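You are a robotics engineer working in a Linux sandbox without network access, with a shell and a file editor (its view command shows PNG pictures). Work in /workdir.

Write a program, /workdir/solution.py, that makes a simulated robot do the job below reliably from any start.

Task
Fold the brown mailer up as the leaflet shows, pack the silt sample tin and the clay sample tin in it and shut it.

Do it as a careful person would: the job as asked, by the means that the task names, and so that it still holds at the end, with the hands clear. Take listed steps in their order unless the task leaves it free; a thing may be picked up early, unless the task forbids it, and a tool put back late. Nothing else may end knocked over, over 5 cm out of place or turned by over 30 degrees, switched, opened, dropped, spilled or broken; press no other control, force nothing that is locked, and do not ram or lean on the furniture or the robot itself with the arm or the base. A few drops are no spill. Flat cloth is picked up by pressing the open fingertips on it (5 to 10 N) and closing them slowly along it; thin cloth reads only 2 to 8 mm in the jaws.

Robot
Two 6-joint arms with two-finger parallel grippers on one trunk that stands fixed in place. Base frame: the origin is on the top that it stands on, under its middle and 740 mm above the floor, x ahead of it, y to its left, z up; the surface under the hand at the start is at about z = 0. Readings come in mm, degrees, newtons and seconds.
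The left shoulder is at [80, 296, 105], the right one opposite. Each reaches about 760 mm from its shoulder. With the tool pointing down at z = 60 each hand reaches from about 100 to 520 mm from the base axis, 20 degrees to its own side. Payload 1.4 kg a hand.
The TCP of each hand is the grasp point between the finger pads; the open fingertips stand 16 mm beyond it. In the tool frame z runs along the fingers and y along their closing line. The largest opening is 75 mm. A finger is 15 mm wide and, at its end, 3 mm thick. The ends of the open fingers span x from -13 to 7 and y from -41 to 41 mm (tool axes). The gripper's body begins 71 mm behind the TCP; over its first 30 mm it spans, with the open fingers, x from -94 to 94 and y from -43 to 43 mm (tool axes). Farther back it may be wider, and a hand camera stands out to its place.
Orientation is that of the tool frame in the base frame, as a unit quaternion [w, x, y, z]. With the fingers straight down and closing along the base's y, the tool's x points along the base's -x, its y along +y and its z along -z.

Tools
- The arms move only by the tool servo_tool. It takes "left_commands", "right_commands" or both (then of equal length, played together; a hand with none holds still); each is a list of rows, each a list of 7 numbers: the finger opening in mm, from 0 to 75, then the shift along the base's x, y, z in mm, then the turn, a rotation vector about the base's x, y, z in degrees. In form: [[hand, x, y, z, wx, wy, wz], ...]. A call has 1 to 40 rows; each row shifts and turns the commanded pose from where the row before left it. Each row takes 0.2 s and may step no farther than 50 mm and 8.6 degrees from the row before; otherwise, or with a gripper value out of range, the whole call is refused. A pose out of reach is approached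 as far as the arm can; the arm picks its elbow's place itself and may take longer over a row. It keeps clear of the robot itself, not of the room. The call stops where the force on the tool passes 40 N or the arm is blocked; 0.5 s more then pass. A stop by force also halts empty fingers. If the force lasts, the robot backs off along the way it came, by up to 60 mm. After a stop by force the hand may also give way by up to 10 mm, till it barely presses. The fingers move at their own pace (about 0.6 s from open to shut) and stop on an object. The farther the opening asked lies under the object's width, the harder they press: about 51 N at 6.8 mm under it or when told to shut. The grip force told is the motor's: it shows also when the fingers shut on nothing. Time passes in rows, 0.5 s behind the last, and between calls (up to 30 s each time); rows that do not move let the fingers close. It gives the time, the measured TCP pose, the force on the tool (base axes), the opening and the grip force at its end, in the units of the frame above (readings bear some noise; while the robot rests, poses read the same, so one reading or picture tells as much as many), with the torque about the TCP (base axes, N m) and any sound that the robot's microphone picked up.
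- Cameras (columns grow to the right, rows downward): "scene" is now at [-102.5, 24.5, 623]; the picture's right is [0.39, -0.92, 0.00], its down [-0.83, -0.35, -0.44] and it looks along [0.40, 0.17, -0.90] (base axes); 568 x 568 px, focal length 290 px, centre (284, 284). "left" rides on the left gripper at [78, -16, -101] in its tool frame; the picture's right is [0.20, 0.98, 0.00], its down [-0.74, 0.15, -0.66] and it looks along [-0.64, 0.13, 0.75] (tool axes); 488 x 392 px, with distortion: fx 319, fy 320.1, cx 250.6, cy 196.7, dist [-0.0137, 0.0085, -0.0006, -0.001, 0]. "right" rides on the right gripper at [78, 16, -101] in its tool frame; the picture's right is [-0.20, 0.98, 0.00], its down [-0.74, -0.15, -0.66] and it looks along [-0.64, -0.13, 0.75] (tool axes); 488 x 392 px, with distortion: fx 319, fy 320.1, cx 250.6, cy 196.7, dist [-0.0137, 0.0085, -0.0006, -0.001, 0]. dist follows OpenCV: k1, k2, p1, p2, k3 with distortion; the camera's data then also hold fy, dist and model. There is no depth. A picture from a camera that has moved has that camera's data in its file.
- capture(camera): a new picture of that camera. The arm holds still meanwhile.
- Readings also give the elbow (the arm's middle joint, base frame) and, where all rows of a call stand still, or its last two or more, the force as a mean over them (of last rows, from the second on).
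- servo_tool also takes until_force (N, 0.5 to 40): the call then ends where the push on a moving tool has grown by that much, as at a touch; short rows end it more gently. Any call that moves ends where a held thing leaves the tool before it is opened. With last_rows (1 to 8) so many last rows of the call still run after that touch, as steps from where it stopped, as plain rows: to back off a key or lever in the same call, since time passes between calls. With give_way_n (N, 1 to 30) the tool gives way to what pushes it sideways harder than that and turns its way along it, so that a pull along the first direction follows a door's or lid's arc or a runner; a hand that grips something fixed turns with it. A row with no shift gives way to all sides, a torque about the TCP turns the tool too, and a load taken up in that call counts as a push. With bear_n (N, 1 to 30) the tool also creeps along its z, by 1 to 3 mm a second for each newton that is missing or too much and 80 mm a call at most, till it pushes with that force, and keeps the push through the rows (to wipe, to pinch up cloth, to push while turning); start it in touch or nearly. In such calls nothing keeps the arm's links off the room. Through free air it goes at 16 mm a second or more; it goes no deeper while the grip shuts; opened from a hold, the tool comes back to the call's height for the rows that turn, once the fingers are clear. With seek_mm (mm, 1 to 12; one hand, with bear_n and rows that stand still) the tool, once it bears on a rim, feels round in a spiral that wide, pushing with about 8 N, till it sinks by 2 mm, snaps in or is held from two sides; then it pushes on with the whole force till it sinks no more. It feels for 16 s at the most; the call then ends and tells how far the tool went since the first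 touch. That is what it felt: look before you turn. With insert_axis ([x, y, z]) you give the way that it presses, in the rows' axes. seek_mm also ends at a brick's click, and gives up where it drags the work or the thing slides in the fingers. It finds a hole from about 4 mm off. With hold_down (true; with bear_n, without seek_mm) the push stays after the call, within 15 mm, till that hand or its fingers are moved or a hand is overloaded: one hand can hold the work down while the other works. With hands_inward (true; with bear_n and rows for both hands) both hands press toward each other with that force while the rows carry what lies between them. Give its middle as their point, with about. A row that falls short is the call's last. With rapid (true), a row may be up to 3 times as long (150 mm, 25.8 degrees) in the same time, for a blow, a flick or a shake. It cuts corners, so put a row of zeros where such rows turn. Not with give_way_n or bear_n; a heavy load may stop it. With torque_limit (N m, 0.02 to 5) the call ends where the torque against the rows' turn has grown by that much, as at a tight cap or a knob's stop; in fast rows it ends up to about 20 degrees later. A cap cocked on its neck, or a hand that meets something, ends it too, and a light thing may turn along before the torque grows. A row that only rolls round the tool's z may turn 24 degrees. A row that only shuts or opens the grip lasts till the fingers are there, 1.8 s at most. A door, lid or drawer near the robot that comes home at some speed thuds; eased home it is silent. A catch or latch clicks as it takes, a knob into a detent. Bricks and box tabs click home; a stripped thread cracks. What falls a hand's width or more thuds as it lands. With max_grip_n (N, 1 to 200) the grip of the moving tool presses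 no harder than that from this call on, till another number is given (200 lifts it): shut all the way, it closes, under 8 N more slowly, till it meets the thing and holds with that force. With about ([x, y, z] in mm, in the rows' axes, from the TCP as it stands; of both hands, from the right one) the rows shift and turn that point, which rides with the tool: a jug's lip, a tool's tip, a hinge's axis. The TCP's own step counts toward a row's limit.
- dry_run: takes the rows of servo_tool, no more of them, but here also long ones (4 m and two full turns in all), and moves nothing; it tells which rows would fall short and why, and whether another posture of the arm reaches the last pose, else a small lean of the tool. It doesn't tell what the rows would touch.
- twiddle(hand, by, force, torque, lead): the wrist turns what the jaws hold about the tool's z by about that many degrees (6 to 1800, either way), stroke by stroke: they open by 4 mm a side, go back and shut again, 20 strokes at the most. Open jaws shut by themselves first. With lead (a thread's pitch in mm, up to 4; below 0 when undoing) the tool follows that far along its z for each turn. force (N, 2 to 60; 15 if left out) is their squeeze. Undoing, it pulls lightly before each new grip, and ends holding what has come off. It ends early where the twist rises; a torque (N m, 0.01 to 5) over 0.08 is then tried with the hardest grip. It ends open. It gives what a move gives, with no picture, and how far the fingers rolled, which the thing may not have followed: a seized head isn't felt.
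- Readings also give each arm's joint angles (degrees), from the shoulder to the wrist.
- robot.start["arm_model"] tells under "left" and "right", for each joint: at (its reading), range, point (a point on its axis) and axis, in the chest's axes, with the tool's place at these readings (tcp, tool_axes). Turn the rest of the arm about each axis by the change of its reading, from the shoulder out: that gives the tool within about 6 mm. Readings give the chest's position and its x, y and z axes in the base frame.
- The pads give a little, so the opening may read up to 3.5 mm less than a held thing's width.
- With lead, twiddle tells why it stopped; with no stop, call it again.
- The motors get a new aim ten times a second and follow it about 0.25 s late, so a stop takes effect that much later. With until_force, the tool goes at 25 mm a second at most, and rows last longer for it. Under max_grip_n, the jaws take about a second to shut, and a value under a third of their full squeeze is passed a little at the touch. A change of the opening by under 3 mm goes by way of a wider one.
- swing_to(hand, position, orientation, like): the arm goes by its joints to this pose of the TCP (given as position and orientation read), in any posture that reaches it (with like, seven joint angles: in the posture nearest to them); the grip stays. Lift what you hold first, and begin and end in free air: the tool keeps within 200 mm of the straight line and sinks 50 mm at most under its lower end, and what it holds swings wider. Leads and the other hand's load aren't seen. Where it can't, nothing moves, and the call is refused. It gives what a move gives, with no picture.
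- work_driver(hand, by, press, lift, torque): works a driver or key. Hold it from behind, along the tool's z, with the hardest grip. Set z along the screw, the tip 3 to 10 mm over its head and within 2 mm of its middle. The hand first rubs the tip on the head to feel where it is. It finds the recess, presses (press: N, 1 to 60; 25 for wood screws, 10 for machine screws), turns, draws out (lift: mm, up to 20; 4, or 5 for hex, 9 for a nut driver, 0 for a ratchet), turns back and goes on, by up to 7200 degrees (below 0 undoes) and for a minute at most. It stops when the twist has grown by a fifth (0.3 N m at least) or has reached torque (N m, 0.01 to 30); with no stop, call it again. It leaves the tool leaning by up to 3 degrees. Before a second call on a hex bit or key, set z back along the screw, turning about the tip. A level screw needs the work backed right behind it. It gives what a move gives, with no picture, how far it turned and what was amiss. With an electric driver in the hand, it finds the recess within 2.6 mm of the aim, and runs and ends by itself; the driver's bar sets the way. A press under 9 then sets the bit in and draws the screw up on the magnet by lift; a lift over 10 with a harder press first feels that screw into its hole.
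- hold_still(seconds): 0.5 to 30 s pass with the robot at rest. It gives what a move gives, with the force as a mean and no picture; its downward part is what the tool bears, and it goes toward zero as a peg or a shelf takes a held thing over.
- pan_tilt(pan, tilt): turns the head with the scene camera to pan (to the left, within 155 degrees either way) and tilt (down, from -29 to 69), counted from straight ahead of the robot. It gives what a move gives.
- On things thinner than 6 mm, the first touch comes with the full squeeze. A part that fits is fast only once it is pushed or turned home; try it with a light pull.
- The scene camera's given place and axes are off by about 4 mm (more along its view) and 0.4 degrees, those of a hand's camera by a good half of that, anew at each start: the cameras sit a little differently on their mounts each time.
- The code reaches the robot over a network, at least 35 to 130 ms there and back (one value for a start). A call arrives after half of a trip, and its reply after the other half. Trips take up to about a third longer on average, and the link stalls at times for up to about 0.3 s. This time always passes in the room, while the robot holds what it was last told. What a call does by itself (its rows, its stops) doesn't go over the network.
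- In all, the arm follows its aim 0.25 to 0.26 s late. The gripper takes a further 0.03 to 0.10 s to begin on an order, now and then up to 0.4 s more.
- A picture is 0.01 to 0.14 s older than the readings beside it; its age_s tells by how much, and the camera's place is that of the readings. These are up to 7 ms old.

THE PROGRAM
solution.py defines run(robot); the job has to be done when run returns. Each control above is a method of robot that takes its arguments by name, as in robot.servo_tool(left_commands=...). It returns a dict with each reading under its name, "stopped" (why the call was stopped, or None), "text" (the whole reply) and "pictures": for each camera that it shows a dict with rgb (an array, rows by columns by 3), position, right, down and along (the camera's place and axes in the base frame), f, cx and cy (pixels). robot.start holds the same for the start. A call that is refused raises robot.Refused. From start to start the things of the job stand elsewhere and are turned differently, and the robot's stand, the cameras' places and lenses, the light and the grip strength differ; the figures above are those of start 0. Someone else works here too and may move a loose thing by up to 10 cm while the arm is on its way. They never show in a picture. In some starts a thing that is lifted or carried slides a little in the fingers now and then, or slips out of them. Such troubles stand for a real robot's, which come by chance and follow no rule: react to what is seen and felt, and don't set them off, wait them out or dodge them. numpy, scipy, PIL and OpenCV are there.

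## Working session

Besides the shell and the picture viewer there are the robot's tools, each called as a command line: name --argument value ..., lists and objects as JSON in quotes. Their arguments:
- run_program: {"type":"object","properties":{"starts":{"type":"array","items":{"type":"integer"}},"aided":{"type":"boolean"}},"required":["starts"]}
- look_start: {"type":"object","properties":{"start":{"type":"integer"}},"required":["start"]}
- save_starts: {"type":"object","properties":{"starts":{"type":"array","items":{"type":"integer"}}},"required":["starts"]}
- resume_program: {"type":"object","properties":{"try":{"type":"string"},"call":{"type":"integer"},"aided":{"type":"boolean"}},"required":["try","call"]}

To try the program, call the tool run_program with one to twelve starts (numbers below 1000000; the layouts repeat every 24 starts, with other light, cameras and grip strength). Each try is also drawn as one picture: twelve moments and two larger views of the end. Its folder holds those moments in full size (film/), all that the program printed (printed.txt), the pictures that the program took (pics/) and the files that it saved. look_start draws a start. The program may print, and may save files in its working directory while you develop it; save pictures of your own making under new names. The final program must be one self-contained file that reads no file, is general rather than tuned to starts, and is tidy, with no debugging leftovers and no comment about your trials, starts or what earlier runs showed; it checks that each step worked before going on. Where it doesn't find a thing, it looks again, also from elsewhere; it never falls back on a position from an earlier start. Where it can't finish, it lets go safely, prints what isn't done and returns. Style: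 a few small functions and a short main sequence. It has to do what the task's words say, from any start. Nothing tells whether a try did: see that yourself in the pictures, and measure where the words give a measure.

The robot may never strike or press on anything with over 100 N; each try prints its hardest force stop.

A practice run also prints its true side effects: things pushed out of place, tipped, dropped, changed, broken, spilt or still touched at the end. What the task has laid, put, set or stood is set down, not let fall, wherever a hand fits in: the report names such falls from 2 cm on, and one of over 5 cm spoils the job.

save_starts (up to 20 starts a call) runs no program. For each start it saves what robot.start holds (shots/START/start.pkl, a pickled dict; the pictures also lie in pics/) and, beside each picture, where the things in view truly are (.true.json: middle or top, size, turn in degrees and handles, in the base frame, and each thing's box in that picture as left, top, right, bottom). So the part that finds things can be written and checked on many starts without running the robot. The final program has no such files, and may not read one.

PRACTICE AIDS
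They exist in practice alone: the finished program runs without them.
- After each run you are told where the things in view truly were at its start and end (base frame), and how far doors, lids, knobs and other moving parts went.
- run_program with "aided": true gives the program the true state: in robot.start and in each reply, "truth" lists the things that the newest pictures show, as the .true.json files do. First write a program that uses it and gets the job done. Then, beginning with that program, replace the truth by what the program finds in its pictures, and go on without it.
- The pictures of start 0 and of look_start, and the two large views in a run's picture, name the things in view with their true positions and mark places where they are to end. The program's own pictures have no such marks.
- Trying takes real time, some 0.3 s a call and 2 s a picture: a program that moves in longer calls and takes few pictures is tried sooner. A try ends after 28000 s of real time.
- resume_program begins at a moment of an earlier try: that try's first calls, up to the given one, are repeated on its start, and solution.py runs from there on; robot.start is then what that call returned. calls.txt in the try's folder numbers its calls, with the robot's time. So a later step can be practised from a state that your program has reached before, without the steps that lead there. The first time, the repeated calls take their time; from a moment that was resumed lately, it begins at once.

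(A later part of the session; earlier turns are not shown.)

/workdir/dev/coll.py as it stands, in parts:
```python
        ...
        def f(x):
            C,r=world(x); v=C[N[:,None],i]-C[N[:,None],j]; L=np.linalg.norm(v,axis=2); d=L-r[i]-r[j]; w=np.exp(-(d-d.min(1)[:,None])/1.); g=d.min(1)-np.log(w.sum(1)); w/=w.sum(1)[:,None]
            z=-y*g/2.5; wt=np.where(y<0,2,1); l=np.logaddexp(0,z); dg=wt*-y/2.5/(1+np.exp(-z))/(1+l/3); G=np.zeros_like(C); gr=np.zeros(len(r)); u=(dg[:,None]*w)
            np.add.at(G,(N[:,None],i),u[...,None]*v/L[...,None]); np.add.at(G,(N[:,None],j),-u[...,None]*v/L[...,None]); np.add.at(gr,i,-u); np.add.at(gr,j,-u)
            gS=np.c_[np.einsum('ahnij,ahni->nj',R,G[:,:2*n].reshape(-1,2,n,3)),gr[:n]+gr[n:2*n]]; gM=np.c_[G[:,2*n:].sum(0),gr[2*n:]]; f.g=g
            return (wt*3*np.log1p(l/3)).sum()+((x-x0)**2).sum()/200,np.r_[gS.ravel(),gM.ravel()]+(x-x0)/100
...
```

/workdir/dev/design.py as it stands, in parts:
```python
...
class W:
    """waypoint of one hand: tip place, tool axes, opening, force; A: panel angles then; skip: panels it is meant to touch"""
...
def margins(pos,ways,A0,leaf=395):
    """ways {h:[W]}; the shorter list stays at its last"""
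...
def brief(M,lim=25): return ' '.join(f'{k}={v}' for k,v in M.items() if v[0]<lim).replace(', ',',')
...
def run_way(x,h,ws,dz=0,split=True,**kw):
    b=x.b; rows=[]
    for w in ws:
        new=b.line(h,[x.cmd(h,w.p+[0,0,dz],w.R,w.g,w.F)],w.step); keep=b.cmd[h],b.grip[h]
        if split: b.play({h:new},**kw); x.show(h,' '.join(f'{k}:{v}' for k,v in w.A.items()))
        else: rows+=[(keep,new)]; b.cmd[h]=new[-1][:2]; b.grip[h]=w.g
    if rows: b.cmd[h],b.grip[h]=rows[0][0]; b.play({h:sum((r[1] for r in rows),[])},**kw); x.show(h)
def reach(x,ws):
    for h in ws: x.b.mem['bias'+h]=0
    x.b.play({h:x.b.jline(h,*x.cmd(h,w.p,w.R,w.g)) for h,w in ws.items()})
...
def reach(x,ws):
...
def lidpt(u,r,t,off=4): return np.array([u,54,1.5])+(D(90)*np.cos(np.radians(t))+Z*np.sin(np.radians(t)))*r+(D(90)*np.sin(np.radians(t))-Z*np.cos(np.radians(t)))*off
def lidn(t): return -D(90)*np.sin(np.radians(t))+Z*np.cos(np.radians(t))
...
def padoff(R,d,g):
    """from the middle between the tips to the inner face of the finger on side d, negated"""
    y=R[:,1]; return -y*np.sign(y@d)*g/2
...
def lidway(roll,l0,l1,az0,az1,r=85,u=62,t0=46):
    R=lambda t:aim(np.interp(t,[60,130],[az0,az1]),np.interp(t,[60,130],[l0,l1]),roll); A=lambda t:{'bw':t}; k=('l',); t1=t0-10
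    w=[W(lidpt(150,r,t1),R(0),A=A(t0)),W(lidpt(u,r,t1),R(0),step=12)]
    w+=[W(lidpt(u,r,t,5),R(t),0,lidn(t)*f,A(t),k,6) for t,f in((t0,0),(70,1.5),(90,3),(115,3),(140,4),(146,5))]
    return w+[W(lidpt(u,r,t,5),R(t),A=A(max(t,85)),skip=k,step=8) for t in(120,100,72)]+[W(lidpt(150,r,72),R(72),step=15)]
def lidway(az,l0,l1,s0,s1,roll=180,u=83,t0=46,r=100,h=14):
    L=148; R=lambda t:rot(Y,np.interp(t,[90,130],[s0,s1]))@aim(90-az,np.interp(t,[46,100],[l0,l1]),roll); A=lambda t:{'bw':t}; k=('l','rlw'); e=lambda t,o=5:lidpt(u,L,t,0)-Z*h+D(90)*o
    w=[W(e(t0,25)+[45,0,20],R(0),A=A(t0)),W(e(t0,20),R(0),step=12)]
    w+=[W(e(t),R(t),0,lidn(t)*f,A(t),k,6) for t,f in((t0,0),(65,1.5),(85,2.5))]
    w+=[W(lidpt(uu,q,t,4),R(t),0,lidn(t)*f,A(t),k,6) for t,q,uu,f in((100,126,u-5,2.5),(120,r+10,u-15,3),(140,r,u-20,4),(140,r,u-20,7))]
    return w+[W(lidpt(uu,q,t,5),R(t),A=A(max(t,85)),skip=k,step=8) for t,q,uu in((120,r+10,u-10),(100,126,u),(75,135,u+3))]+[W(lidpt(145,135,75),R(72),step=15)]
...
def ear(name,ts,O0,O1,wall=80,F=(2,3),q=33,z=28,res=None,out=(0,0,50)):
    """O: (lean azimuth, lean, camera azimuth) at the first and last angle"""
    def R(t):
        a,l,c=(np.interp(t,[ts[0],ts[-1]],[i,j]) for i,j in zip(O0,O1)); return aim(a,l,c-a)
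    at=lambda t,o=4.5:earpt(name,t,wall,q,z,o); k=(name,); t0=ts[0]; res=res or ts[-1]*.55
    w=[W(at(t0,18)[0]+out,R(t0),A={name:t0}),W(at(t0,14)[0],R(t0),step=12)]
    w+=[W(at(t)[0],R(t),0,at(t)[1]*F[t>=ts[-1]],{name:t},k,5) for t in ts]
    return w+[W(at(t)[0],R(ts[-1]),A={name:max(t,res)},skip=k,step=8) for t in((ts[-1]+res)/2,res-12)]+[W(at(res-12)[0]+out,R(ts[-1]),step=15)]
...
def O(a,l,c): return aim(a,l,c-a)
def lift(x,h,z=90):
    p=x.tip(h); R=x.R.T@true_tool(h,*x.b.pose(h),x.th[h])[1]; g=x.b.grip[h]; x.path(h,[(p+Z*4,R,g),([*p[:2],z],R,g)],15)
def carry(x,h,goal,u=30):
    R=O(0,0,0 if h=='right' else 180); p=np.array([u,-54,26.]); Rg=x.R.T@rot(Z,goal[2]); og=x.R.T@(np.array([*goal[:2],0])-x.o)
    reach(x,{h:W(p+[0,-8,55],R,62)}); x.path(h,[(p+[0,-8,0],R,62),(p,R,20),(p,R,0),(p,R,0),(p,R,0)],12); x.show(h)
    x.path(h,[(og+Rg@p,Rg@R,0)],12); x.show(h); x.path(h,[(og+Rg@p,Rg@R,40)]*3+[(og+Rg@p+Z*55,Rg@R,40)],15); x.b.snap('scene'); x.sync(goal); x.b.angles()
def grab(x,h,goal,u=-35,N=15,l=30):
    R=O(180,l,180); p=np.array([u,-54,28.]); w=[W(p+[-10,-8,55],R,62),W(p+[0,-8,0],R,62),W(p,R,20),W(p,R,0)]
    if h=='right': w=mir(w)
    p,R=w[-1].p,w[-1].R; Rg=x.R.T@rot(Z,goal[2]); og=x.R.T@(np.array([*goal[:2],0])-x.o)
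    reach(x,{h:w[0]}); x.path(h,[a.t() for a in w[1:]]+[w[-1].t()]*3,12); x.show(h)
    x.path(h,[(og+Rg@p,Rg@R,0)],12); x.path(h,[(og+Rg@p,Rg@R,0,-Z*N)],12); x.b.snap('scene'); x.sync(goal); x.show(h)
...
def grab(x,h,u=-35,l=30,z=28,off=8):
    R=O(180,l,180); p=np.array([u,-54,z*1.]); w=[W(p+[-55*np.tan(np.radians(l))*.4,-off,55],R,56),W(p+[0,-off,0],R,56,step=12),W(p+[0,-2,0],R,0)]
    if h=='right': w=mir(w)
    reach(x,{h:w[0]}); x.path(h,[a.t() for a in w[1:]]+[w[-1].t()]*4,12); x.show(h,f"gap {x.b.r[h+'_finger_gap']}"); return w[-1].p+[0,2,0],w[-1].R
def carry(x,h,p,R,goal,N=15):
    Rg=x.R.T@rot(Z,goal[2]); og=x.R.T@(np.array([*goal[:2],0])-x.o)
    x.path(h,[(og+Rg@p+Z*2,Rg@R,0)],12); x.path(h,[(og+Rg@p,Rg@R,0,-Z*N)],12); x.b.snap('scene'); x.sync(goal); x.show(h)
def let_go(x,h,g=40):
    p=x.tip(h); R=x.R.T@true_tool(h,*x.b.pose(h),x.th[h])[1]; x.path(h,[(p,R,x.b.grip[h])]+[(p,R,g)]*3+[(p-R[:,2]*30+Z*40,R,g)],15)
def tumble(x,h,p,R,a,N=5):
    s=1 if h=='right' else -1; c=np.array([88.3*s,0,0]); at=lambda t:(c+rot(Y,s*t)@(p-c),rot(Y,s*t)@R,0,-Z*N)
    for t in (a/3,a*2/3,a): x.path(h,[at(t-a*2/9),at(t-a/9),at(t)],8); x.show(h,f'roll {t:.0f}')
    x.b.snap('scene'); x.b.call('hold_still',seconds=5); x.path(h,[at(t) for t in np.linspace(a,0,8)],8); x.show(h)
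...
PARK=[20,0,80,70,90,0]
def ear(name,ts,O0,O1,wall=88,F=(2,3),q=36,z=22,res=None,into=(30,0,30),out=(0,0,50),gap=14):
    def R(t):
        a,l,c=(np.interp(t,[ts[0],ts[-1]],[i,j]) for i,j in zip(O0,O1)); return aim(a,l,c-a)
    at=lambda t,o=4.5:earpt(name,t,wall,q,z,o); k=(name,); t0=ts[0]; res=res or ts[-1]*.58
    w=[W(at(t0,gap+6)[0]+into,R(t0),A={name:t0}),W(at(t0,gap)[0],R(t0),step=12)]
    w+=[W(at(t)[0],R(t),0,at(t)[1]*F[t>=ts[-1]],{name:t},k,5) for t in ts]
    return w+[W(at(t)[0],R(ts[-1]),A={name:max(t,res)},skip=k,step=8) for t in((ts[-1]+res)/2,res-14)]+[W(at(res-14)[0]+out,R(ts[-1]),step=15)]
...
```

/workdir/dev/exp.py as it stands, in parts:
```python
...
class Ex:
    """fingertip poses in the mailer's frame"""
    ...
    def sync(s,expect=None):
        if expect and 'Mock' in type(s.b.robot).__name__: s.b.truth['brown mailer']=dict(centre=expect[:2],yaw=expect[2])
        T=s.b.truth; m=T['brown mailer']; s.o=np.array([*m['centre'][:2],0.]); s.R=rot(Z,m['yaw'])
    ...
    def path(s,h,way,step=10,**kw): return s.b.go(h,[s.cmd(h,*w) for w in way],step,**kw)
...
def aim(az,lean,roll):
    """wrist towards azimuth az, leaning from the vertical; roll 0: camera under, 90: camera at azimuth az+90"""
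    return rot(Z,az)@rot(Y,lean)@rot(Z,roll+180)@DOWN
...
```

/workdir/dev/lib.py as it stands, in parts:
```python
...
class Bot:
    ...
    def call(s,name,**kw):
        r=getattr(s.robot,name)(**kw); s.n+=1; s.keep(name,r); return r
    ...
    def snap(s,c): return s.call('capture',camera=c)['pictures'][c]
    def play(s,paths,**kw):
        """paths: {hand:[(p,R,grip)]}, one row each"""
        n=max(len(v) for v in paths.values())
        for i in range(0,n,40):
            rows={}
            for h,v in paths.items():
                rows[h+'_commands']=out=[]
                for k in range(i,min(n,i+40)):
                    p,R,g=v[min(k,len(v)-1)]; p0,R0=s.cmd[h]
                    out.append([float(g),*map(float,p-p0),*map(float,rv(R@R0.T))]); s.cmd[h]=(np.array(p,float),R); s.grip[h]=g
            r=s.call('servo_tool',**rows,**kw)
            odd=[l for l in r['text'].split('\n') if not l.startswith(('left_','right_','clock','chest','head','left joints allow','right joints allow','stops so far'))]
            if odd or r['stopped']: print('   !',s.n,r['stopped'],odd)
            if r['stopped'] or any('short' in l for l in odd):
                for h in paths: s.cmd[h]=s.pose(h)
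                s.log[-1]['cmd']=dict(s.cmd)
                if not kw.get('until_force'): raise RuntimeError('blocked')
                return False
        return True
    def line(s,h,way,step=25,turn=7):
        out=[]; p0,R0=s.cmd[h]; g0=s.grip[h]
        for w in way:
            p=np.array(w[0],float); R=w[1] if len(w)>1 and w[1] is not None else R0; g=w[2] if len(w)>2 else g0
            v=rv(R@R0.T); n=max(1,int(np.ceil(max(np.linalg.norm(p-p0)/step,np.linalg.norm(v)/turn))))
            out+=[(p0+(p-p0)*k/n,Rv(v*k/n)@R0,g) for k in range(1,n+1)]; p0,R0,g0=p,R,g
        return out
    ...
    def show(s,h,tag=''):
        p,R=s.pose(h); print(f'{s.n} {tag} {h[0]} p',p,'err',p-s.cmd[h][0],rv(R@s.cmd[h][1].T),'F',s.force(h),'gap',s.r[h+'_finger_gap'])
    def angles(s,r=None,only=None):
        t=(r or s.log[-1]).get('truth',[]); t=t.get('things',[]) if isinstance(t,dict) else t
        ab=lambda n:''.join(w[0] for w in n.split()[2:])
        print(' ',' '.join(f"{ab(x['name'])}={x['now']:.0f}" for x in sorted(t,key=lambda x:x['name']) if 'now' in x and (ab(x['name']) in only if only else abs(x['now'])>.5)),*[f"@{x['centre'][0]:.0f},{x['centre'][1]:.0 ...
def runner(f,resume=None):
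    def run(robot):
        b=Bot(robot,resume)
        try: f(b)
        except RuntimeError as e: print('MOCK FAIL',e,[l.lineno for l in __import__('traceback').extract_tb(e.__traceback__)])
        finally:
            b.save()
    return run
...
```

```bash
cd /workdir; cat >> dev/design.py <<'E'
def stroke(x,h,ws,hold=10,k=3):
    reach(x,{h:ws[0]}); run_way(x,h,ws[1:-k-2],0,False); run_way(x,h,ws[-k-2:-k]); x.b.call('hold_still',seconds=hold); x.show(h); run_way(x,h,ws[-k:],0,False)
def rollway(v=-10,l=38,l0=15,s0=30,s1=15,g=42):
    """right side: from under the raised edge up, over and down between the jaws"""
    k=('row','rwt','riw'); A=lambda o,t:{k[0]:o,k[1]:min(t,90),k[2]:max(t-90,0)}
    def w(u,z,side,lean,F,a,gg=0,mid=False,skip=k,step=6):
        R=rot(Y,side)@aim(-90,lean,0); return W(np.array([u,v,z])+(0 if mid else padoff(R,-X,gg)),R,gg,F,a,skip,step)
    return [w(215,50,s0,l0,None,A(33,0),skip=()),w(195,28,s0,l0,None,A(33,0),skip=(),step=12),w(170,36,s0,l0,None,A(35,0)),
      w(152,55,s0,(l0+l)/2,[-1,0,0],A(46,5)),w(130,68,s0,l,[-2,0,0],A(60,10)),w(110,76,(s0+s1)/2,l,[-2,0,0],A(75,10),g/3),w(92,82,s1,l,[-2,0,0],A(88,10),g*2/3),
      w(74,82,s1/2,l,[-2,0,0],A(90,35),g),w(63,72,0,l,[-2,0,-1],A(90,65),g)]+[w(84,z,0,l,[0,0,-f],A(90,t),gg,True,k+('rfe','rbe'),4) for z,gg,f,t in((52,g,3,105),(36,g,3,135),(27,g*.62,2,160),(22,16,0,170),(20,11,0,180))]
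E
cat > solution.py <<'E'
import sys; sys.path.insert(0,'/workdir/dev')
from design import *
def main(b):
    x=Ex(b); h='right'; x.only=['fw','bw','l','rfe','rbe','row','rwt','riw']; x.A={'bw':139,'fw':91}
    ws=lidway(); w=ws[-7]; x.path(h,[(lidpt(56,46,148,4),w.R,0,lidn(148)*9)],2); x.show(h); b.call('hold_still',seconds=12); x.show(h); run_way(x,h,ws[-5:],0,False); b.snap('scene'); x.sync()
    stroke(x,h,ear('rbe',(-28,10,50,95),(15,40,-120),(-10,42,-120),out=(30,0,30)),1); b.snap('right'); b.angles()
    stroke(x,h,ear('rbe',(48,80,110,145),(-45,35,40),(-45,35,40),out=(30,-10,30))); b.snap('scene'); x.sync()
    stroke(x,h,ear('rfe',(-28,10,50,80,110,143),(-45,10,-60),(25,25,15),into=(20,0,40))); b.snap('scene'); b.angles()
run=runner(main,('056_start18',174))
E
python3 dev/mock.py 056_start18 174
```

```text
 
mock time 49 calls 199
```

resume_program --try "056_start18" --call 174 --aided true

```text
start 18: the program ran to its end; ended at 468 s after 25 calls; force stops 0; side effects: mailer left inner is still touched; picture: runs/057_start18/film.png
truly, at the start (base frame, mm): brown mailer middle [149.0, 2.0, 2.0], turned -61.0 degrees; silt sample tin middle [273.0, 283.0, 12.0], turned -64.0 degrees; brown mailer inside top [152.0, 4.0, 3.0], turned -61.0 degrees; clay sample tin middle [274.0, -199.0, 12.0], turned -17.0 degrees; brown mailer tuck flap middle [357.0, 117.0, 2.0], turned to -0.0 degrees (shut 90.0, open 0.0); brown mailer left lid wing middle [244.0, 165.0, 2.0], turned to 0.0 degrees (shut 90.0, open 0.0); brown mailer right inner wall middle [234.0, -153.0, 2.0], turned to 0.0 degrees (shut 90.0, open 0.0); brown mailer lid middle [290.0, 80.0, 2.0], turned to -0.0 degrees (shut 90.0, open 0.0); brown mailer right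 wall top middle [220.0, -126.0, 2.0], turned to 0.0 degrees (shut 90.0, open 0.0); mailer leaflet middle [522.0, 22.0, 133.0], turned -93.0 degrees; brown mailer right back ear middle [271.0, -54.0, 2.0], turned to 0.0 degrees (shut 90.0, open 0.0); brown mailer right outer wall middle [205.0, -99.0, 2.0], turned to -0.0 degrees (shut 90.0, open 0.0); brown mailer left back ear middle [167.0, 136.0, 2.0], turned to 0.0 degrees (shut 90.0, open 0.0); brown mailer right lid wing middle [338.0, -5.0, 2.0], turned to 0.0 degrees (shut 90.0, open 0.0); brown mailer back wall middle [220.0, 42.0, 2.0], turned to -0.0 degrees (shut 90.0, open 0.0); brown mailer right front ear middle [131.0, -131.0, 2.0], turned to -0.0 degrees (shut 90.0, open 0.0)
truly, at the end (base frame, mm): brown mailer middle [167.0, 7.0, 2.0], turned -88.0 degrees; silt sample tin middle [273.0, 283.0, 12.0], turned -64.0 degrees; brown mailer inside top [171.0, 8.0, 3.0], turned -88.0 degrees; brown mailer left inner wall middle [161.0, 184.0, 1.0], turned to 1.2 degrees (shut 90.0, open 0.0); brown mailer left wall top middle [162.0, 154.0, 1.0], turned to -1.0 degrees (shut 90.0, open 0.0); brown mailer left outer wall middle [163.0, 123.0, 2.0], turned to -0.0 degrees (shut 90.0, open 0.0); brown mailer right front ear middle [118.0, -103.0, 28.0], turned to 1.6 degrees (shut 90.0, open 0.0); brown mailer left back ear middle [229.0, 117.0, 26.0], turned to -20.9 degrees (shut 90.0, open 0.0); brown mailer right back ear middle [205.0, -80.0, 31.0], turned to 81.5 degrees (shut 90.0, open 0.0); brown mailer right outer wall middle [172.0, -108.0, 2.0], turned to -0.0 degrees (shut 90.0, open 0.0); brown mailer left front ear middle [100.0, 111.0, 28.0], turned to -25.2 degrees (shut 90.0, open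 0.0); brown mailer right lid wing middle [231.0, -86.0, 110.0], turned to 22.5 degrees (shut 90.0, open 0.0); brown mailer right wall top middle [173.0, -139.0, 2.0], turned to 1.1 degrees (shut 90.0, open 0.0); brown mailer right inner wall middle [174.0, -170.0, 3.0], turned to 1.0 degrees (shut 90.0, open 0.0); brown mailer front wall middle [114.0, 6.0, 29.0], turned to 90.7 degrees (shut 90.0, open 0.0); brown mailer left lid wing middle [224.0, 105.0, 110.0], turned to 21.6 degrees (shut 90.0, open 0.0)
truly, parts that move: brown mailer tuck flap turns from 90 (shut) to 0 (open) degrees: -0 at the start, -0 to 13.8 on the way, 13.8 at the end; brown mailer left lid wing turns from 90 (shut) to 0 (open) degrees: 0 at the start, 0 to 21.6 on the way, 21.6 at the end; brown mailer right inner wall turns from 90 (shut) to 0 (open) degrees: 0 at the start, 0 to 1 on the way, 1 at the end; brown mailer lid turns from 90 (shut) to 0 (open) degrees: -0 at the start, -0.7 to 4.9 on the way, 0.6 at the end; brown mailer right wall top turns from 90 (shut) to 0 (open) degrees: 0 at the start, -0.1 to 2.7 on the way, 1.1 at the end; brown mailer right back ear turns from 90 (shut) to 0 (open) degrees: 0 at the start, -41.5 to 137.5 on the way, 81.5 at the end; brown mailer right outer wall turns from 90 (shut) to 0 (open) degrees: -0 at the start, -4.8 to -0 on the way, -0 at the end; brown mailer left back ear turns from 90 (shut) to 0 (open) degrees: 0 at the start, -41.5 to 0.1 on the way, -20.9 at the end
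175  r [58.7  9.  33.5] F [ -3.7  -6.9 -23.7]  bw=148 fw=88 l=4 rbe=-22 rfe=-25 riw=0 row=0 rwt=-0 @159,10,2 -91 t0
176  r [58.8  7.6 31.2] F [ -0.   -4.3 -16.2]  bw=151 fw=86 l=-1 rbe=-42 rfe=-25 riw=0 row=0 rwt=-0 @159,10,2 -91 t0
177  r [149.   85.5 130.6] F [-1.3 -1.6 -4.7]  bw=91 fw=86 l=1 rbe=-21 riw=0 row=0 rwt=-0 @159,10,2 -91 t0
180  r [123.6  48.1  22.9] F [-7.7 -4.8 -8.6]  rbe=19 rfe=-25 riw=0 row=0 rwt=-0 @159,10,2 -91 t0
181 rbe:50 r [113.5  27.2  25.6] F [-22.6  -5.7 -21.7]  rbe=50 rfe=-25 riw=0 row=0 rwt=-0 @159,10,2 -91 t0
182 rbe:95 r [86.5 18.6 29. ] F [-27.9  -1.8 -26.1]  bw=90 rbe=93 rfe=-25 riw=0 row=0 rwt=-0 @159,10,2 -91 t0
183  r [86.5 18.5 29. ] F [-29.2  -1.8 -27.3]  bw=90 rbe=93 rfe=-25 riw=0 row=0 rwt=-0 @159,10,2 -91 t0
184  r [149.1  32.5  52.3] F [-22.8  -0.8 -22.1]  rbe=49 rfe=-25 riw=0 row=0 rwt=-0 @159,10,2 -91 t0
  lbe=-21 lfe=-25 liw=1 llw=22 lwt=-1 rbe=49 rfe=-25 rlw=22 @159,10,2 -91 t0
187  r [95.4 17.9 25.1] F [-4.9  4.8 -3.9]  bw=92 rbe=90 rfe=-25 riw=0 row=0 rwt=-0 @159,9,2 -91 t0
188 rbe:110 r [79.5 18.5 24.2] F [-3.2  1.8  1.3]  bw=90 rbe=109 rfe=-25 riw=0 row=0 rwt=-0 @159,9,2 -91 t0
189 rbe:145 r [60.1 30.6 25.7] F [-5.6  7.6 -5.4]  bw=83 fw=86 rbe=137 rfe=-25 row=0 rwt=-0 @159,9,2 -91 t0
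190  r [59.6 30.8 26.1] F [-5.5  7.4 -5.4]  bw=83 fw=86 rbe=138 rfe=-25 row=0 rwt=-0 @159,9,2 -91 t0
191  r [133.   11.   51.5] F [ 3.6 -6.8 13.7]  rbe=82 rfe=-25 riw=0 row=0 rwt=-0 @159,9,2 -91 t0
194  r [107.4 -36.1  23.5] F [-3.2  7.2  0.3]  fw=119 rbe=82 rfe=11 riw=1 row=-5 rwt=3 @163,9,3 -90 t1
195 rfe:110 r [ 85.5 -34.8  24.3] F [-2.4  6.   0.6]  fw=120 rbe=82 rfe=3 riw=1 row=-1 rwt=1 @164,8,2 -89 t0
196 rfe:143 r [ 63.1 -39.7  25.1] F [-1.8  2.9  0.4]  bw=83 fw=117 rbe=82 rfe=2 riw=1 row=0 rwt=1 @164,8,2 -89 t0
197  r [ 60.9 -39.1  25.7] F [-1.5  2.8 -0. ]  bw=83 fw=117 rbe=82 rfe=2 row=0 rwt=1 @164,8,2 -89 t0
198  r [103.9 -26.2  73.6] F [1.  2.6 6.7]  fw=91 rbe=82 rfe=2 riw=1 row=-0 rwt=1 @167,7,2 -88 t0
  fw=91 lbe=-21 lfe=-25 liw=1 llw=22 lwt=-1 rbe=82 rfe=2 riw=1 rlw=22 rwt=1 @167,7,2 -88 t0
```

```bash
cd /workdir; cat > /tmp/t.py <<'E'
import sys; sys.path.insert(0,'/workdir/dev')
from design import *
hold=W([-40,-54,28],O(180,30,180),3,skip=('fw',))
A0={'fw':90,'bw':89,'rlw':22,'llw':22,'rfe':-25,'lfe':-25,'rbe':-25,'lbe':-25}
for pos in((160,10,-90),(175,10,-90),(190,0,-90),(190,0,-75),(215,0,-62)):
  print(pos)
  for nm,ws,A in (('b1',ear('rbe',(-28,10,50,95),(15,40,-120),(-10,42,-120),out=(30,0,30),z=12,q=38),{}),('b2',ear('rbe',(48,80,110,145),(-45,35,40),(-45,35,40),out=(30,-10,30),z=12,q=38),{'rbe':50}),('f',ear('rfe',(-28,10,50,80,110,143),(-45,10,-60),(25,25,15),into=(20,0,40),z=14,q=38),{'rbe':82})):
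    print('  ',nm,brief(margins(pos,{'right':ws,'left':[hold]},{**A0,**A})))
E
python3 /tmp/t.py
```

```text
(160, 10, -90)
   b1 jr=(13,6,2) cr=(2,5,'rlw',[-10,43,-62]) cl=(19,0,'lfe',[6,2,-28])
   b2 jr=(16,1,2) cr=(-1,6,'fw',[-52,20,-46]) cl=(19,0,'lfe',[6,2,-28]) sb=(16,5)
   f cr=(-1,1,'rfe',[-16,-9,-16]) arm=(-10,8,'right','tf') cl=(19,0,'lfe',[6,2,-28]) sr=(15,4) sb=(12,6)
(175, 10, -90)
   b1 jr=(15,5,2) cr=(2,5,'rlw',[-10,43,-62]) leaf=(15,1) cl=(19,0,'lfe',[6,2,-28])
   b2 jr=(16,1,2) cr=(-1,6,'fw',[-52,20,-46]) cl=(19,0,'lfe',[6,2,-28]) sb=(18,5)
   f cr=(-1,1,'rfe',[-16,-9,-16]) arm=(-14,8,'right','tf') cl=(19,0,'lfe',[6,2,-28]) sr=(18,4) sb=(12,6)
(190, 0, -90)
   b1 jr=(18,5,2) cr=(2,5,'rlw',[-10,43,-62]) leaf=(-1,1) cl=(19,0,'lfe',[6,2,-28])
   b2 jr=(16,1,2) cr=(-1,6,'fw',[-52,20,-46]) cl=(19,0,'lfe',[6,2,-28]) sb=(19,5)
   f cr=(-1,1,'rfe',[-16,-9,-16]) arm=(-18,8,'right','tf') cl=(19,0,'lfe',[6,2,-28]) sr=(14,4) sb=(12,6)
(190, 0, -75)
   b1 jr=(23,0,3) cr=(2,5,'rlw',[-10,43,-62]) leaf=(-58,0) cl=(19,0,'lfe',[6,2,-28])
   b2 jr=(15,0,5) cr=(-1,6,'fw',[-52,20,-46]) cl=(19,0,'lfe',[6,2,-28]) sb=(24,5)
   f cr=(-1,1,'rfe',[-16,-9,-16]) arm=(-32,8,'right','tf') cl=(19,0,'lfe',[6,2,-28]) sr=(9,3) sb=(12,6)
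(215, 0, -62)
   b1 jr=(4,0,3) cr=(2,5,'rlw',[-10,43,-62]) leaf=(-121,0) cl=(19,0,'lfe',[6,2,-28])
   b2 jr=(-7,0,5) cr=(-1,6,'fw',[-52,20,-46]) cl=(19,0,'lfe',[6,2,-28]) sb=(24,5)
   f jr=(16,10,3) cr=(-1,1,'rfe',[-16,-9,-16]) arm=(-34,7,'right','tf') cl=(19,0,'lfe',[6,2,-28]) sr=(24,1) sb=(12,6)
```

```bash
cd /workdir; cat >> dev/design.py <<'E'
def opt(f,lo,hi_,n=150,m=300,seed=0,x0=None,top=3):
    """random search, then local steps; f(params)->margins"""
    g=np.random.default_rng(seed); lo,hi_=np.array(lo,float),np.array(hi_,float); S=lambda M:-np.log(sum(np.exp(-v[0]*{'j':1.5,'c':2}.get(k[0],1)/4) for k,v in M.items()))*4
    P=[np.round(lo+(hi_-lo)*g.random(len(lo))) for _ in range(n)]+[np.array(p,float) for p in x0 or []]; R=sorted(((S(f(*p)),tuple(p)) for p in P),reverse=True)[:top]
    for s,p in R:
        for i in range(m//top):
            c=np.round(np.clip(p+(hi_-lo)*g.normal(size=len(lo))*.09*(1-.8*i*top/m)*(g.random(len(lo))<.5),lo,hi_)); t=S(f(*c))
            if t>s: s,p=t,c
        print(round(s),[int(a) for a in p],brief(f(*p)))
E
cat > /tmp/t.py <<'E'
import sys; sys.path.insert(0,'/workdir/dev')
from design import *
hold=W([-40,-54,28],O(180,30,180),3,skip=('fw',))
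A0={'fw':90,'bw':89,'rlw':22,'llw':22,'rfe':-25,'lfe':-25,'rbe':82,'lbe':-25}
pos=(165,10,-90)
k=sys.argv[1]
if k=='f': opt(lambda a,l,c,A,L,C:margins(pos,{'right':ear('rfe',(-28,10,50,95,143),(a,l,c),(A,L,C),into=(20,-10,40),z=16,q=38)[1:-1],'left':[hold]},A0),[-120,5,-200,-90,5,-200],[30,45,120,90,45,120],200,400)
if k=='b': opt(lambda a,l,c,A,L,C:margins(pos,{'right':ear('rbe',(-28,10,50,95,143),(a,l,c),(A,L,C),z=16,q=40)[1:-1],'left':[hold]},A0),[-40,15,-200,-90,15,-200],[70,55,120,20,55,120],200,400)
E
time (python3 /tmp/t.py f & python3 /tmp/t.py b > /tmp/b.txt; wait); cat /tmp/b.txt
```

```text
9 [-51, 33, -50, 7, 41, -145] jr=(12,7,2) cr=(5,5,'riw',[-94,-43,-62]) arm=(18,5,'right','rlw') cl=(19,0,'lfe',[6,2,-28])
16 [-27, 24, 72, 5, 36, 7] jr=(19,2,2) cr=(10,6,'rlw',[-10,-43,-85]) arm=(23,6,'right','tf') cl=(19,0,'lfe',[6,2,-28]) sb=(20,5)
15 [-12, 18, 66, 7, 43, 15] jr=(18,7,2) cr=(8,0,'rfe',[6,0,-10]) cl=(19,0,'lfe',[6,2,-28])
8 [21, 51, 12, -29, 33, 57] jr=(17,7,2) cr=(4,6,'fw',[-52,20,-46]) cl=(19,0,'lfe',[6,2,-28])
-2 [-14, 20, -100, 20, 52, -97] cr=(-1,5,'rlw',[7,26,-62]) cl=(19,0,'lfe',[6,2,-28])
-2 [62, 35, 42, -38, 36, 51] jr=(16,7,2) cr=(-1,3,'rlw',[-44,-43,-74]) cl=(19,0,'lfe',[6,2,-28])
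real	1m1.262s
user	1m58.918s
sys	0m0.148s
```

```bash
cd /workdir; cat > solution.py <<'E'
import sys; sys.path.insert(0,'/workdir/dev')
from design import *
def main(b):
    x=Ex(b); h='right'; x.only=['fw','bw','rfe','rbe','row','rwt','riw']
    lift(x,'left',75); reach(x,{h:PARK}); p,R=grab(x,'left',-40,30); carry(x,'left',p,R,(165,10,-90),12)
    stroke(x,h,ear('rbe',(-28,10,50,95,145),(21,51,12),(-29,33,57),z=16,q=40,into=(30,0,20),out=(25,-10,35))); b.snap('scene'); x.sync()
    stroke(x,h,ear('rfe',(-28,10,50,95,145),(-27,24,72),(5,36,7),into=(20,-10,40),z=16,q=38,out=(20,0,50))); b.snap('scene'); b.angles()
    reach(x,{h:PARK}); let_go(x,'left'); reach(x,{'left':PARK}); b.snap('scene'); x.sync(); b.angles()
    p,R=grab(x,h,-25,0); carry(x,h,p,R,(225,0,-62),5); tumble(x,h,p,R,62); let_go(x,h)
    ws=rollway(); reach(x,{h:ws[0]}); b.snap('scene'); x.sync(); p,R=grab(x,'left',-40,30); x.path('left',[(p,R,0,-Z*15)]); b.snap('scene'); b.angles()
run=runner(main,('057_start18',178))
E
python3 dev/mock.py 057_start18 178
```

```text
 
mock time 77 calls 221
```

resume_program --try "057_start18" --call 178 --aided true

```text
start 18: the program ran to its end; ended at 427 s after 10 calls; force stops 1, the hardest at 44 N; side effects: mailer front is still touched; mailer right dust is still touched; mailer right back ear is still touched; picture: runs/058_start18/film.png
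truly, at the start (base frame, mm): brown mailer middle [149.0, 2.0, 2.0], turned -61.0 degrees; silt sample tin middle [273.0, 283.0, 12.0], turned -64.0 degrees; brown mailer inside top [152.0, 4.0, 3.0], turned -61.0 degrees; clay sample tin middle [274.0, -199.0, 12.0], turned -17.0 degrees; brown mailer tuck flap middle [357.0, 117.0, 2.0], turned to -0.0 degrees (shut 90.0, open 0.0); brown mailer left lid wing middle [244.0, 165.0, 2.0], turned to 0.0 degrees (shut 90.0, open 0.0); brown mailer right inner wall middle [234.0, -153.0, 2.0], turned to 0.0 degrees (shut 90.0, open 0.0); brown mailer lid middle [290.0, 80.0, 2.0], turned to -0.0 degrees (shut 90.0, open 0.0); brown mailer right wall top middle [220.0, -126.0, 2.0], turned to 0.0 degrees (shut 90.0, open 0.0); mailer leaflet middle [522.0, 22.0, 133.0], turned -93.0 degrees; brown mailer right back ear middle [271.0, -54.0, 2.0], turned to 0.0 degrees (shut 90.0, open 0.0); brown mailer right outer wall middle [205.0, -99.0, 2.0], turned to -0.0 degrees (shut 90.0, open 0.0); brown mailer left back ear middle [167.0, 136.0, 2.0], turned to 0.0 degrees (shut 90.0, open 0.0); brown mailer right lid wing middle [338.0, -5.0, 2.0], turned to 0.0 degrees (shut 90.0, open 0.0); brown mailer back wall middle [220.0, 42.0, 2.0], turned to -0.0 degrees (shut 90.0, open 0.0); brown mailer right front ear middle [131.0, -131.0, 2.0], turned to -0.0 degrees (shut 90.0, open 0.0)
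truly, at the end (base frame, mm): brown mailer middle [162.0, 15.0, 2.0], turned -89.0 degrees; silt sample tin middle [273.0, 283.0, 12.0], turned -64.0 degrees; clay sample tin middle [334.0, -424.0, 12.0], turned -17.0 degrees; brown mailer right back ear middle [206.0, -92.0, 27.0], turned to 13.9 degrees (shut 90.0, open 0.0); brown mailer front wall middle [108.0, 14.0, 30.0], turned to 90.3 degrees (shut 90.0, open 0.0); brown mailer left front ear middle [95.0, 120.0, 28.0], turned to -25.3 degrees (shut 90.0, open 0.0); brown mailer right wall top middle [165.0, -132.0, 1.0], turned to 1.7 degrees (shut 90.0, open 0.0); brown mailer right outer wall middle [165.0, -101.0, 2.0], turned to -2.3 degrees (shut 90.0, open 0.0); brown mailer right inner wall middle [166.0, -162.0, 2.0], turned to 0.5 degrees (shut 90.0, open 0.0); brown mailer left outer wall middle [159.0, 131.0, 2.0], turned to 1.2 degrees (shut 90.0, open 0.0); brown mailer left lid wing middle [173.0, 111.0, 102.0], turned to 21.6 degrees (shut 90.0, open 0.0); brown mailer right lid wing middle [165.0, -65.0, 99.0], turned to 81.1 degrees (shut 90.0, open 0.0); brown mailer lid middle [182.0, 16.0, 104.0], turned to 3.4 degrees (shut 90.0, open 0.0); brown mailer back wall middle [208.0, 16.0, 29.0], turned to 106.7 degrees (shut 90.0, open 0.0); brown mailer right front ear middle [101.0, -93.0, 30.0], turned to -25.3 degrees (shut 90.0, open 0.0); brown mailer left wall top middle [158.0, 161.0, 2.0], turned to -1.0 degrees (shut 90.0, open 0.0)
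truly, parts that move: brown mailer tuck flap turns from 90 (shut) to 0 (open) degrees: -0 at the start, -0 to 13.8 on the way, 13.8 at the end; brown mailer left lid wing turns from 90 (shut) to 0 (open) degrees: 0 at the start, 0 to 21.6 on the way, 21.6 at the end; brown mailer right inner wall turns from 90 (shut) to 0 (open) degrees: 0 at the start, 0 to 0.5 on the way, 0.5 at the end; brown mailer lid turns from 90 (shut) to 0 (open) degrees: -0 at the start, -0.7 to 4.5 on the way, 3.4 at the end; brown mailer right wall top turns from 90 (shut) to 0 (open) degrees: 0 at the start, 0 to 4.8 on the way, 1.7 at the end; brown mailer right back ear turns from 90 (shut) to 0 (open) degrees: 0 at the start, -41.5 to 19.8 on the way, 13.9 at the end; brown mailer right outer wall turns from 90 (shut) to 0 (open) degrees: -0 at the start, -5.7 to 0.2 on the way, -2.3 at the end; brown mailer left back ear turns from 90 (shut) to 0 (open) degrees: 0 at the start, -41.5 to 0 on the way, -20.9 at the end
  MOCK transit left 181 [ 20.  236.2  -3.9 136.7] 2
182 gap 2.5 l [-41.6 -56.7  28.4] F [ 1.9  0.  -4.4]  bw=89 fw=90 rfe=-25 row=0 @155,10,2 -90 t0
185  l [-44.  -51.2  26.5] F [  1.3  -0.5 -13. ]  bw=89 fw=90 rfe=-25 row=0 @163,11,2 -89 t0
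187  r [125.9  40.1  17.6] F [-12.2  -2.7  -8.7]  bw=110 fw=90 rbe=20 rfe=-25 riw=0 row=-6 rwt=5 @163,10,4 -89 t1
   ! 188 stopped in row 8 (right hand): the force on the tool passed its limit at 44 N (the readings are from after the stop); the commanded pose is now the measured one ['stopped in row 8 (right hand): the force on the tool passed its limit at 44 N (the readings are from after the stop); the commanded pose is now the measured one']
MOCK FAIL blocked [84, 6, 293, 44, 54]
```

```bash
cd /workdir; cat > /tmp/t.py <<'E'
import sys; sys.path.insert(0,'/workdir/dev')
from design import *
A0={'fw':90,'bw':80,'rlw':22,'llw':22,'rfe':90,'lfe':-25,'rbe':90,'lbe':-25,'row':90,'rwt':70,'riw':110}
pos=(214,-9,-61); r=rollway()[-1]
opt(lambda a,l,c,v:margins(pos,{'left':[W([82,v,61],O(a,l,c),skip=('rwt','riw','row','rbe'))],'right':[r]},A0),[120,10,0,-10],[270,60,360,35],300,400)
E
time python3 /tmp/t.py
```

```text
11 [209, 60, 281, -1] jl=(24,0,5) cl=(13,0,'l',[-94,43,-62]) cr=(6,0,'fw',[6,6,-40]) sb=(20,0)
10 [199, 50, 84, -3] cl=(8,0,'fw',[-44,-43,-62]) cr=(6,0,'fw',[6,6,-40]) sb=(15,0)
8 [174, 47, 194, 1] cl=(9,0,'tf',[-94,43,-85]) cr=(6,0,'fw',[6,6,-40]) sb=(11,0)
real	0m7.049s
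user	0m7.140s
sys	0m0.036s
```

```bash
cd /workdir; cat > solution.py <<'E'
import sys; sys.path.insert(0,'/workdir/dev')
from design import *
def main(b):
    x=Ex(b); h='right'; x.only=['fw','bw','rfe','rbe','row','rwt','riw']
    R=rollway()[-1].R
    for g in(19,15,11.5): x.path(h,[([82,-10,22],R,g)]*3); x.show(h,str(b.r['right_finger_gap'])); b.snap('scene')
    let_go(x,'left'); w=W([83,8,61],O(205,58,281)); reach(x,{'left':W(w.p+[-25,-10,20],w.R)}); x.path('left',[(w.p+Z*6,w.R,0)]); b.snap('scene'); x.show('left')
    for F in(3,6,10,14): x.path('left',[(w.p-Z*2,w.R,0,[F*.3,0,-F])],3); x.show('left'); x.show(h); b.snap('left'); b.angles(only=x.only)
    x.path(h,[([82,-10,22],R,0)]*4); x.show(h,str(b.r['right_finger_gap']))
    x.path(h,[([82,-10,22],R,35)]*4); x.show(h); lift(x,'left',80); x.show(h); b.snap('scene'); b.angles()
run=runner(main,('053_start18',274))
E
python3 dev/mock.py 053_start18 274
```

```text
  MOCK call 283 {'both': (5.8, 3)}
  MOCK call 285 {'both': (6.3, 0)} 
mock time 22 calls 296
```

resume_program --try "053_start18" --call 274 --aided true

```text
start 18: the program ran to its end; ended at 611 s after 1 calls; force stops 0; side effects: mailer front is still touched; mailer right side is still touched; mailer right inner is still touched; picture: runs/059_start18/film.png
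truly, at the start (base frame, mm): brown mailer middle [149.0, 2.0, 2.0], turned -61.0 degrees; silt sample tin middle [273.0, 283.0, 12.0], turned -64.0 degrees; brown mailer inside top [152.0, 4.0, 3.0], turned -61.0 degrees; clay sample tin middle [274.0, -199.0, 12.0], turned -17.0 degrees; brown mailer tuck flap middle [357.0, 117.0, 2.0], turned to -0.0 degrees (shut 90.0, open 0.0); brown mailer left lid wing middle [244.0, 165.0, 2.0], turned to 0.0 degrees (shut 90.0, open 0.0); brown mailer right inner wall middle [234.0, -153.0, 2.0], turned to 0.0 degrees (shut 90.0, open 0.0); brown mailer lid middle [290.0, 80.0, 2.0], turned to -0.0 degrees (shut 90.0, open 0.0); brown mailer right wall top middle [220.0, -126.0, 2.0], turned to 0.0 degrees (shut 90.0, open 0.0); mailer leaflet middle [522.0, 22.0, 133.0], turned -93.0 degrees; brown mailer right back ear middle [271.0, -54.0, 2.0], turned to 0.0 degrees (shut 90.0, open 0.0); brown mailer right outer wall middle [205.0, -99.0, 2.0], turned to -0.0 degrees (shut 90.0, open 0.0); brown mailer left back ear middle [167.0, 136.0, 2.0], turned to 0.0 degrees (shut 90.0, open 0.0); brown mailer right lid wing middle [338.0, -5.0, 2.0], turned to 0.0 degrees (shut 90.0, open 0.0); brown mailer back wall middle [220.0, 42.0, 2.0], turned to -0.0 degrees (shut 90.0, open 0.0); brown mailer right front ear middle [131.0, -131.0, 2.0], turned to -0.0 degrees (shut 90.0, open 0.0)
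truly, at the end (base frame, mm): brown mailer middle [215.0, -9.0, 2.0], turned -61.0 degrees; brown mailer inside top [218.0, -7.0, 3.0], turned -61.0 degrees; clay sample tin middle [334.0, -427.0, 12.0], turned -80.0 degrees; brown mailer right front ear middle [229.0, -98.0, 27.0], turned to 89.5 degrees (shut 90.0, open 0.0); brown mailer right inner wall middle [251.0, -75.0, 35.0], turned to 109.0 degrees (shut 90.0, open 0.0); brown mailer right outer wall middle [258.0, -87.0, 29.0], turned to 89.2 degrees (shut 90.0, open 0.0); brown mailer right wall top middle [256.0, -85.0, 59.0], turned to 52.7 degrees (shut 90.0, open 0.0); brown mailer front wall middle [168.0, -35.0, 29.0], turned to 90.6 degrees (shut 90.0, open 0.0); brown mailer right back ear middle [288.0, -66.0, 32.0], turned to 89.3 degrees (shut 90.0, open 0.0); brown mailer left front ear middle [116.0, 60.0, 28.0], turned to 0.0 degrees (shut 90.0, open 0.0); brown mailer left outer wall middle [159.0, 93.0, 2.0], turned to 0.2 degrees (shut 90.0, open 0.0); brown mailer right lid wing middle [320.0, -59.0, 109.0], turned to 26.6 degrees (shut 90.0, open 0.0); brown mailer back wall middle [267.0, 20.0, 29.0], turned to 77.8 degrees (shut 90.0, open 0.0); brown mailer left wall top middle [144.0, 120.0, 2.0], turned to -0.8 degrees (shut 90.0, open 0.0); brown mailer lid middle [282.0, 28.0, 107.0], turned to 0.3 degrees (shut 90.0, open 0.0); brown mailer left inner wall middle [130.0, 146.0, 2.0], turned to 0.7 degrees (shut 90.0, open 0.0)
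truly, parts that move: brown mailer tuck flap turns from 90 (shut) to 0 (open) degrees: -0 at the start, -0 to -0 on the way, -0 at the end; brown mailer left lid wing turns from 90 (shut) to 0 (open) degrees: 0 at the start, 0 to 0 on the way, 0 at the end; brown mailer right inner wall turns from 90 (shut) to 0 (open) degrees: 0 at the start, -0.1 to 109 on the way, 109 at the end; brown mailer lid turns from 90 (shut) to 0 (open) degrees: -0 at the start, -0 to 0.3 on the way, 0.3 at the end; brown mailer right wall top turns from 90 (shut) to 0 (open) degrees: 0 at the start, 0 to 67.3 on the way, 52.7 at the end; brown mailer right back ear turns from 90 (shut) to 0 (open) degrees: 0 at the start, 0 to 95.7 on the way, 89.3 at the end; brown mailer right outer wall turns from 90 (shut) to 0 (open) degrees: -0 at the start, -0 to 90.6 on the way, 89.2 at the end; brown mailer left back ear turns from 90 (shut) to 0 (open) degrees: 0 at the start, 0 to 0 on the way, 0 at the end
   ! 275 stopped in row 3 (right hand): the held thing left the tool; the commanded pose is now the measured one ['stopped in row 3 (right hand): the held thing left the tool; the commanded pose is now the measured one']
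MOCK FAIL blocked [84, 6, 25, 64, 54]
```

```bash
cd /workdir; python3 - <<'E'
s=open('dev/lib.py').read()
s=s.replace("""                if not kw.get('until_force'): raise""","""                if 'held thing' in (r['stopped'] or ''):
                    k=i+int(r['stopped'].split('row ')[1].split()[0])-1; hs=list(paths)
                    return s.play({h:s.line(h,[paths[h][min(k,len(paths[h])-1)]])[:]+paths[h][k+1:] for h in hs},**kw)
                if not kw.get('until_force'): raise""")
s=s.replace("print('   !',s.n,r['stopped'],odd)","print('   !',s.n,[l[:150] for l in odd])")
open('dev/lib.py','w').write(s)
s=open('solution.py').read()
s=s.replace("O(205,58,281)","O(200,60,281)").replace("[83,8,61]","[83,12,61]").replace("[-25,-10,20]","[-25,0,15]")
open('solution.py','w').write(s)
E
python3 dev/mock.py 053_start18 274
```

```text
 
mock time 22 calls 296
```

resume_program --try "053_start18" --call 274 --aided true

```text
start 18: the program ran to its end; ended at 621 s after 10 calls; force stops 0; side effects: mailer right side is still touched; mailer right inner is still touched; picture: runs/060_start18/film.png
truly, at the start (base frame, mm): brown mailer middle [149.0, 2.0, 2.0], turned -61.0 degrees; silt sample tin middle [273.0, 283.0, 12.0], turned -64.0 degrees; brown mailer inside top [152.0, 4.0, 3.0], turned -61.0 degrees; clay sample tin middle [274.0, -199.0, 12.0], turned -17.0 degrees; brown mailer tuck flap middle [357.0, 117.0, 2.0], turned to -0.0 degrees (shut 90.0, open 0.0); brown mailer left lid wing middle [244.0, 165.0, 2.0], turned to 0.0 degrees (shut 90.0, open 0.0); brown mailer right inner wall middle [234.0, -153.0, 2.0], turned to 0.0 degrees (shut 90.0, open 0.0); brown mailer lid middle [290.0, 80.0, 2.0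], turned to -0.0 degrees (shut 90.0, open 0.0); brown mailer right wall top middle [220.0, -126.0, 2.0], turned to 0.0 degrees (shut 90.0, open 0.0); mailer leaflet middle [522.0, 22.0, 133.0], turned -93.0 degrees; brown mailer right back ear middle [271.0, -54.0, 2.0], turned to 0.0 degrees (shut 90.0, open 0.0); brown mailer right outer wall middle [205.0, -99.0, 2.0], turned to -0.0 degrees (shut 90.0, open 0.0); brown mailer left back ear middle [167.0, 136.0, 2.0], turned to 0.0 degrees (shut 90.0, open 0.0); brown mailer right lid wing middle [338.0, -5.0, 2.0], turned to 0.0 degrees (shut 90.0, open 0.0); brown mailer back wall middle [220.0, 42.0, 2.0], turned to -0.0 degrees (shut 90.0, open 0.0); brown mailer right front ear middle [131.0, -131.0, 2.0], turned to -0.0 degrees (shut 90.0, open 0.0)
truly, at the end (base frame, mm): brown mailer middle [216.0, -8.0, 2.0], turned -61.0 degrees; brown mailer inside top [219.0, -7.0, 3.0], turned -61.0 degrees; clay sample tin middle [334.0, -427.0, 12.0], turned -80.0 degrees; brown mailer right inner wall middle [255.0, -79.0, 33.0], turned to 120.4 degrees (shut 90.0, open 0.0); brown mailer right outer wall middle [258.0, -86.0, 29.0], turned to 90.4 degrees (shut 90.0, open 0.0); brown mailer right front ear middle [228.0, -99.0, 30.0], turned to 90.0 degrees (shut 90.0, open 0.0); brown mailer right wall top middle [257.0, -83.0, 59.0], turned to 54.6 degrees (shut 90.0, open 0.0); brown mailer right back ear middle [288.0, -66.0, 31.0], turned to 89.9 degrees (shut 90.0, open 0.0); brown mailer front wall middle [166.0, -36.0, 29.0], turned to 83.9 degrees (shut 90.0, open 0.0); brown mailer right lid wing middle [317.0, -61.0, 110.0], turned to 26.6 degrees (shut 90.0, open 0.0); brown mailer back wall middle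 [267.0, 20.0, 29.0], turned to 80.4 degrees (shut 90.0, open 0.0); brown mailer lid middle [278.0, 26.0, 108.0], turned to 0.3 degrees (shut 90.0, open 0.0); brown mailer left front ear middle [114.0, 59.0, 28.0], turned to 0.0 degrees (shut 90.0, open 0.0); brown mailer tuck flap middle [283.0, 29.0, 183.0], turned to 15.9 degrees (shut 90.0, open 0.0); brown mailer left outer wall middle [160.0, 93.0, 2.0], turned to 0.2 degrees (shut 90.0, open 0.0); brown mailer left back ear middle [215.0, 115.0, 27.0], turned to -0.9 degrees (shut 90.0, open 0.0)
truly, parts that move: brown mailer tuck flap turns from 90 (shut) to 0 (open) degrees: -0 at the start, -0 to 15.9 on the way, 15.9 at the end; brown mailer left lid wing turns from 90 (shut) to 0 (open) degrees: 0 at the start, 0 to 0 on the way, 0 at the end; brown mailer right inner wall turns from 90 (shut) to 0 (open) degrees: 0 at the start, 0 to 121.4 on the way, 120.4 at the end; brown mailer lid turns from 90 (shut) to 0 (open) degrees: -0 at the start, -0 to 0.3 on the way, 0.3 at the end; brown mailer right wall top turns from 90 (shut) to 0 (open) degrees: 0 at the start, 0 to 56 on the way, 54.6 at the end; brown mailer right back ear turns from 90 (shut) to 0 (open) degrees: 0 at the start, 0 to 89.9 on the way, 89.9 at the end; brown mailer right outer wall turns from 90 (shut) to 0 (open) degrees: -0 at the start, -0 to 90.4 on the way, 90.4 at the end; brown mailer left back ear turns from 90 (shut) to 0 (open) degrees: 0 at the start, -0.9 to 0 on the way, -0.9 at the end
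   ! 275 ['stopped in row 3 (right hand): the held thing left the tool; the commanded pose is now the measured one']
276 19.8 r [79.6 -7.6 24.7] F [ 0.4  2.3 -5. ]  bw=78 fw=90 rbe=89 rfe=90 riw=111 row=89 rwt=53 @216,-8,2 -61 t0
278 16.6 r [81.  -7.4 24.2] F [-0.2  0.6 -2.6]  bw=79 fw=90 rbe=89 rfe=90 riw=114 row=90 rwt=54 @216,-8,2 -61 t0
   ! 280 ['stopped in row 3 (right hand): the held thing left the tool; the commanded pose is now the measured one']
281 12.0 r [83.3 -7.  23.7] F [-0.6 -1.1 -0. ]  bw=80 fw=90 rbe=90 rfe=90 riw=121 row=90 rwt=53 @216,-9,2 -61 t0
   ! 284 ['left hand out of reach, approached as far as the arm can: row 5 (row 5: the arm would meet the other arm; short by 11.0 mm and 7.0 degrees)']
MOCK FAIL blocked [87, 7, 97, 57]
```

```bash
cd /workdir; cat >> dev/design.py <<'E'
def nudge(a=70,b=94,u=78,r=45):
    R=O(0,35,-120); k=('bw','l','rlw')
    return [W(lidpt(150,r,a,12)+Z*20,R),W(lidpt(u+25,r,a,10),R,step=12),W(lidpt(u,r,a,8),R,skip=k,step=12)]+[W(lidpt(u,r,t,5),R,0,lidn(t)*2,{'bw':min(t,92)},k,4) for t in (85,b)]+[W(lidpt(u,r,a+5,10),R,skip=k),W(lidpt(150,r,a,12)+Z*20,R,step=15)]
E
cat > solution.py <<'E'
import sys; sys.path.insert(0,'/workdir/dev')
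from design import *
def main(b):
    x=Ex(b); h='right'; x.only=['fw','bw','rfe','rbe','row','rwt','riw']
    lift(x,'left',75); reach(x,{h:PARK}); p,R=grab(x,'left',-40,30); carry(x,'left',p,R,(165,10,-90),12)
    stroke(x,h,ear('rbe',(72,110,140,160),(-45,35,40),(-50,35,40),z=14,q=38,out=(30,-10,30))); b.snap('scene'); x.sync()
    stroke(x,h,ear('rfe',(-28,10,50,95,130,158),(-27,24,72),(5,36,7),into=(20,-10,40),z=18,q=38,out=(20,0,50))); b.snap('scene'); b.angles()
    ws=nudge(); reach(x,{h:ws[0]}); run_way(x,h,ws[1:5],0,False); run_way(x,h,ws[5:],0,False)
    reach(x,{h:PARK}); let_go(x,'left'); reach(x,{'left':PARK}); b.snap('scene'); x.sync(); b.angles()
    p,R=grab(x,h,-25,0); carry(x,h,p,R,(225,0,-62),5); tumble(x,h,p,R,62); let_go(x,h)
    ws=rollway(); reach(x,{h:ws[0]}); b.snap('scene'); x.sync(); p,R=grab(x,'left',-40,30); x.path('left',[(p,R,0,-Z*15)]); b.snap('scene'); b.angles()
run=runner(main,('057_start18',199))
E
python3 dev/mock.py 057_start18 199
```

```text
  MOCK call 210 {'both': (6.1, 2)} 
mock time 86 calls 245
```

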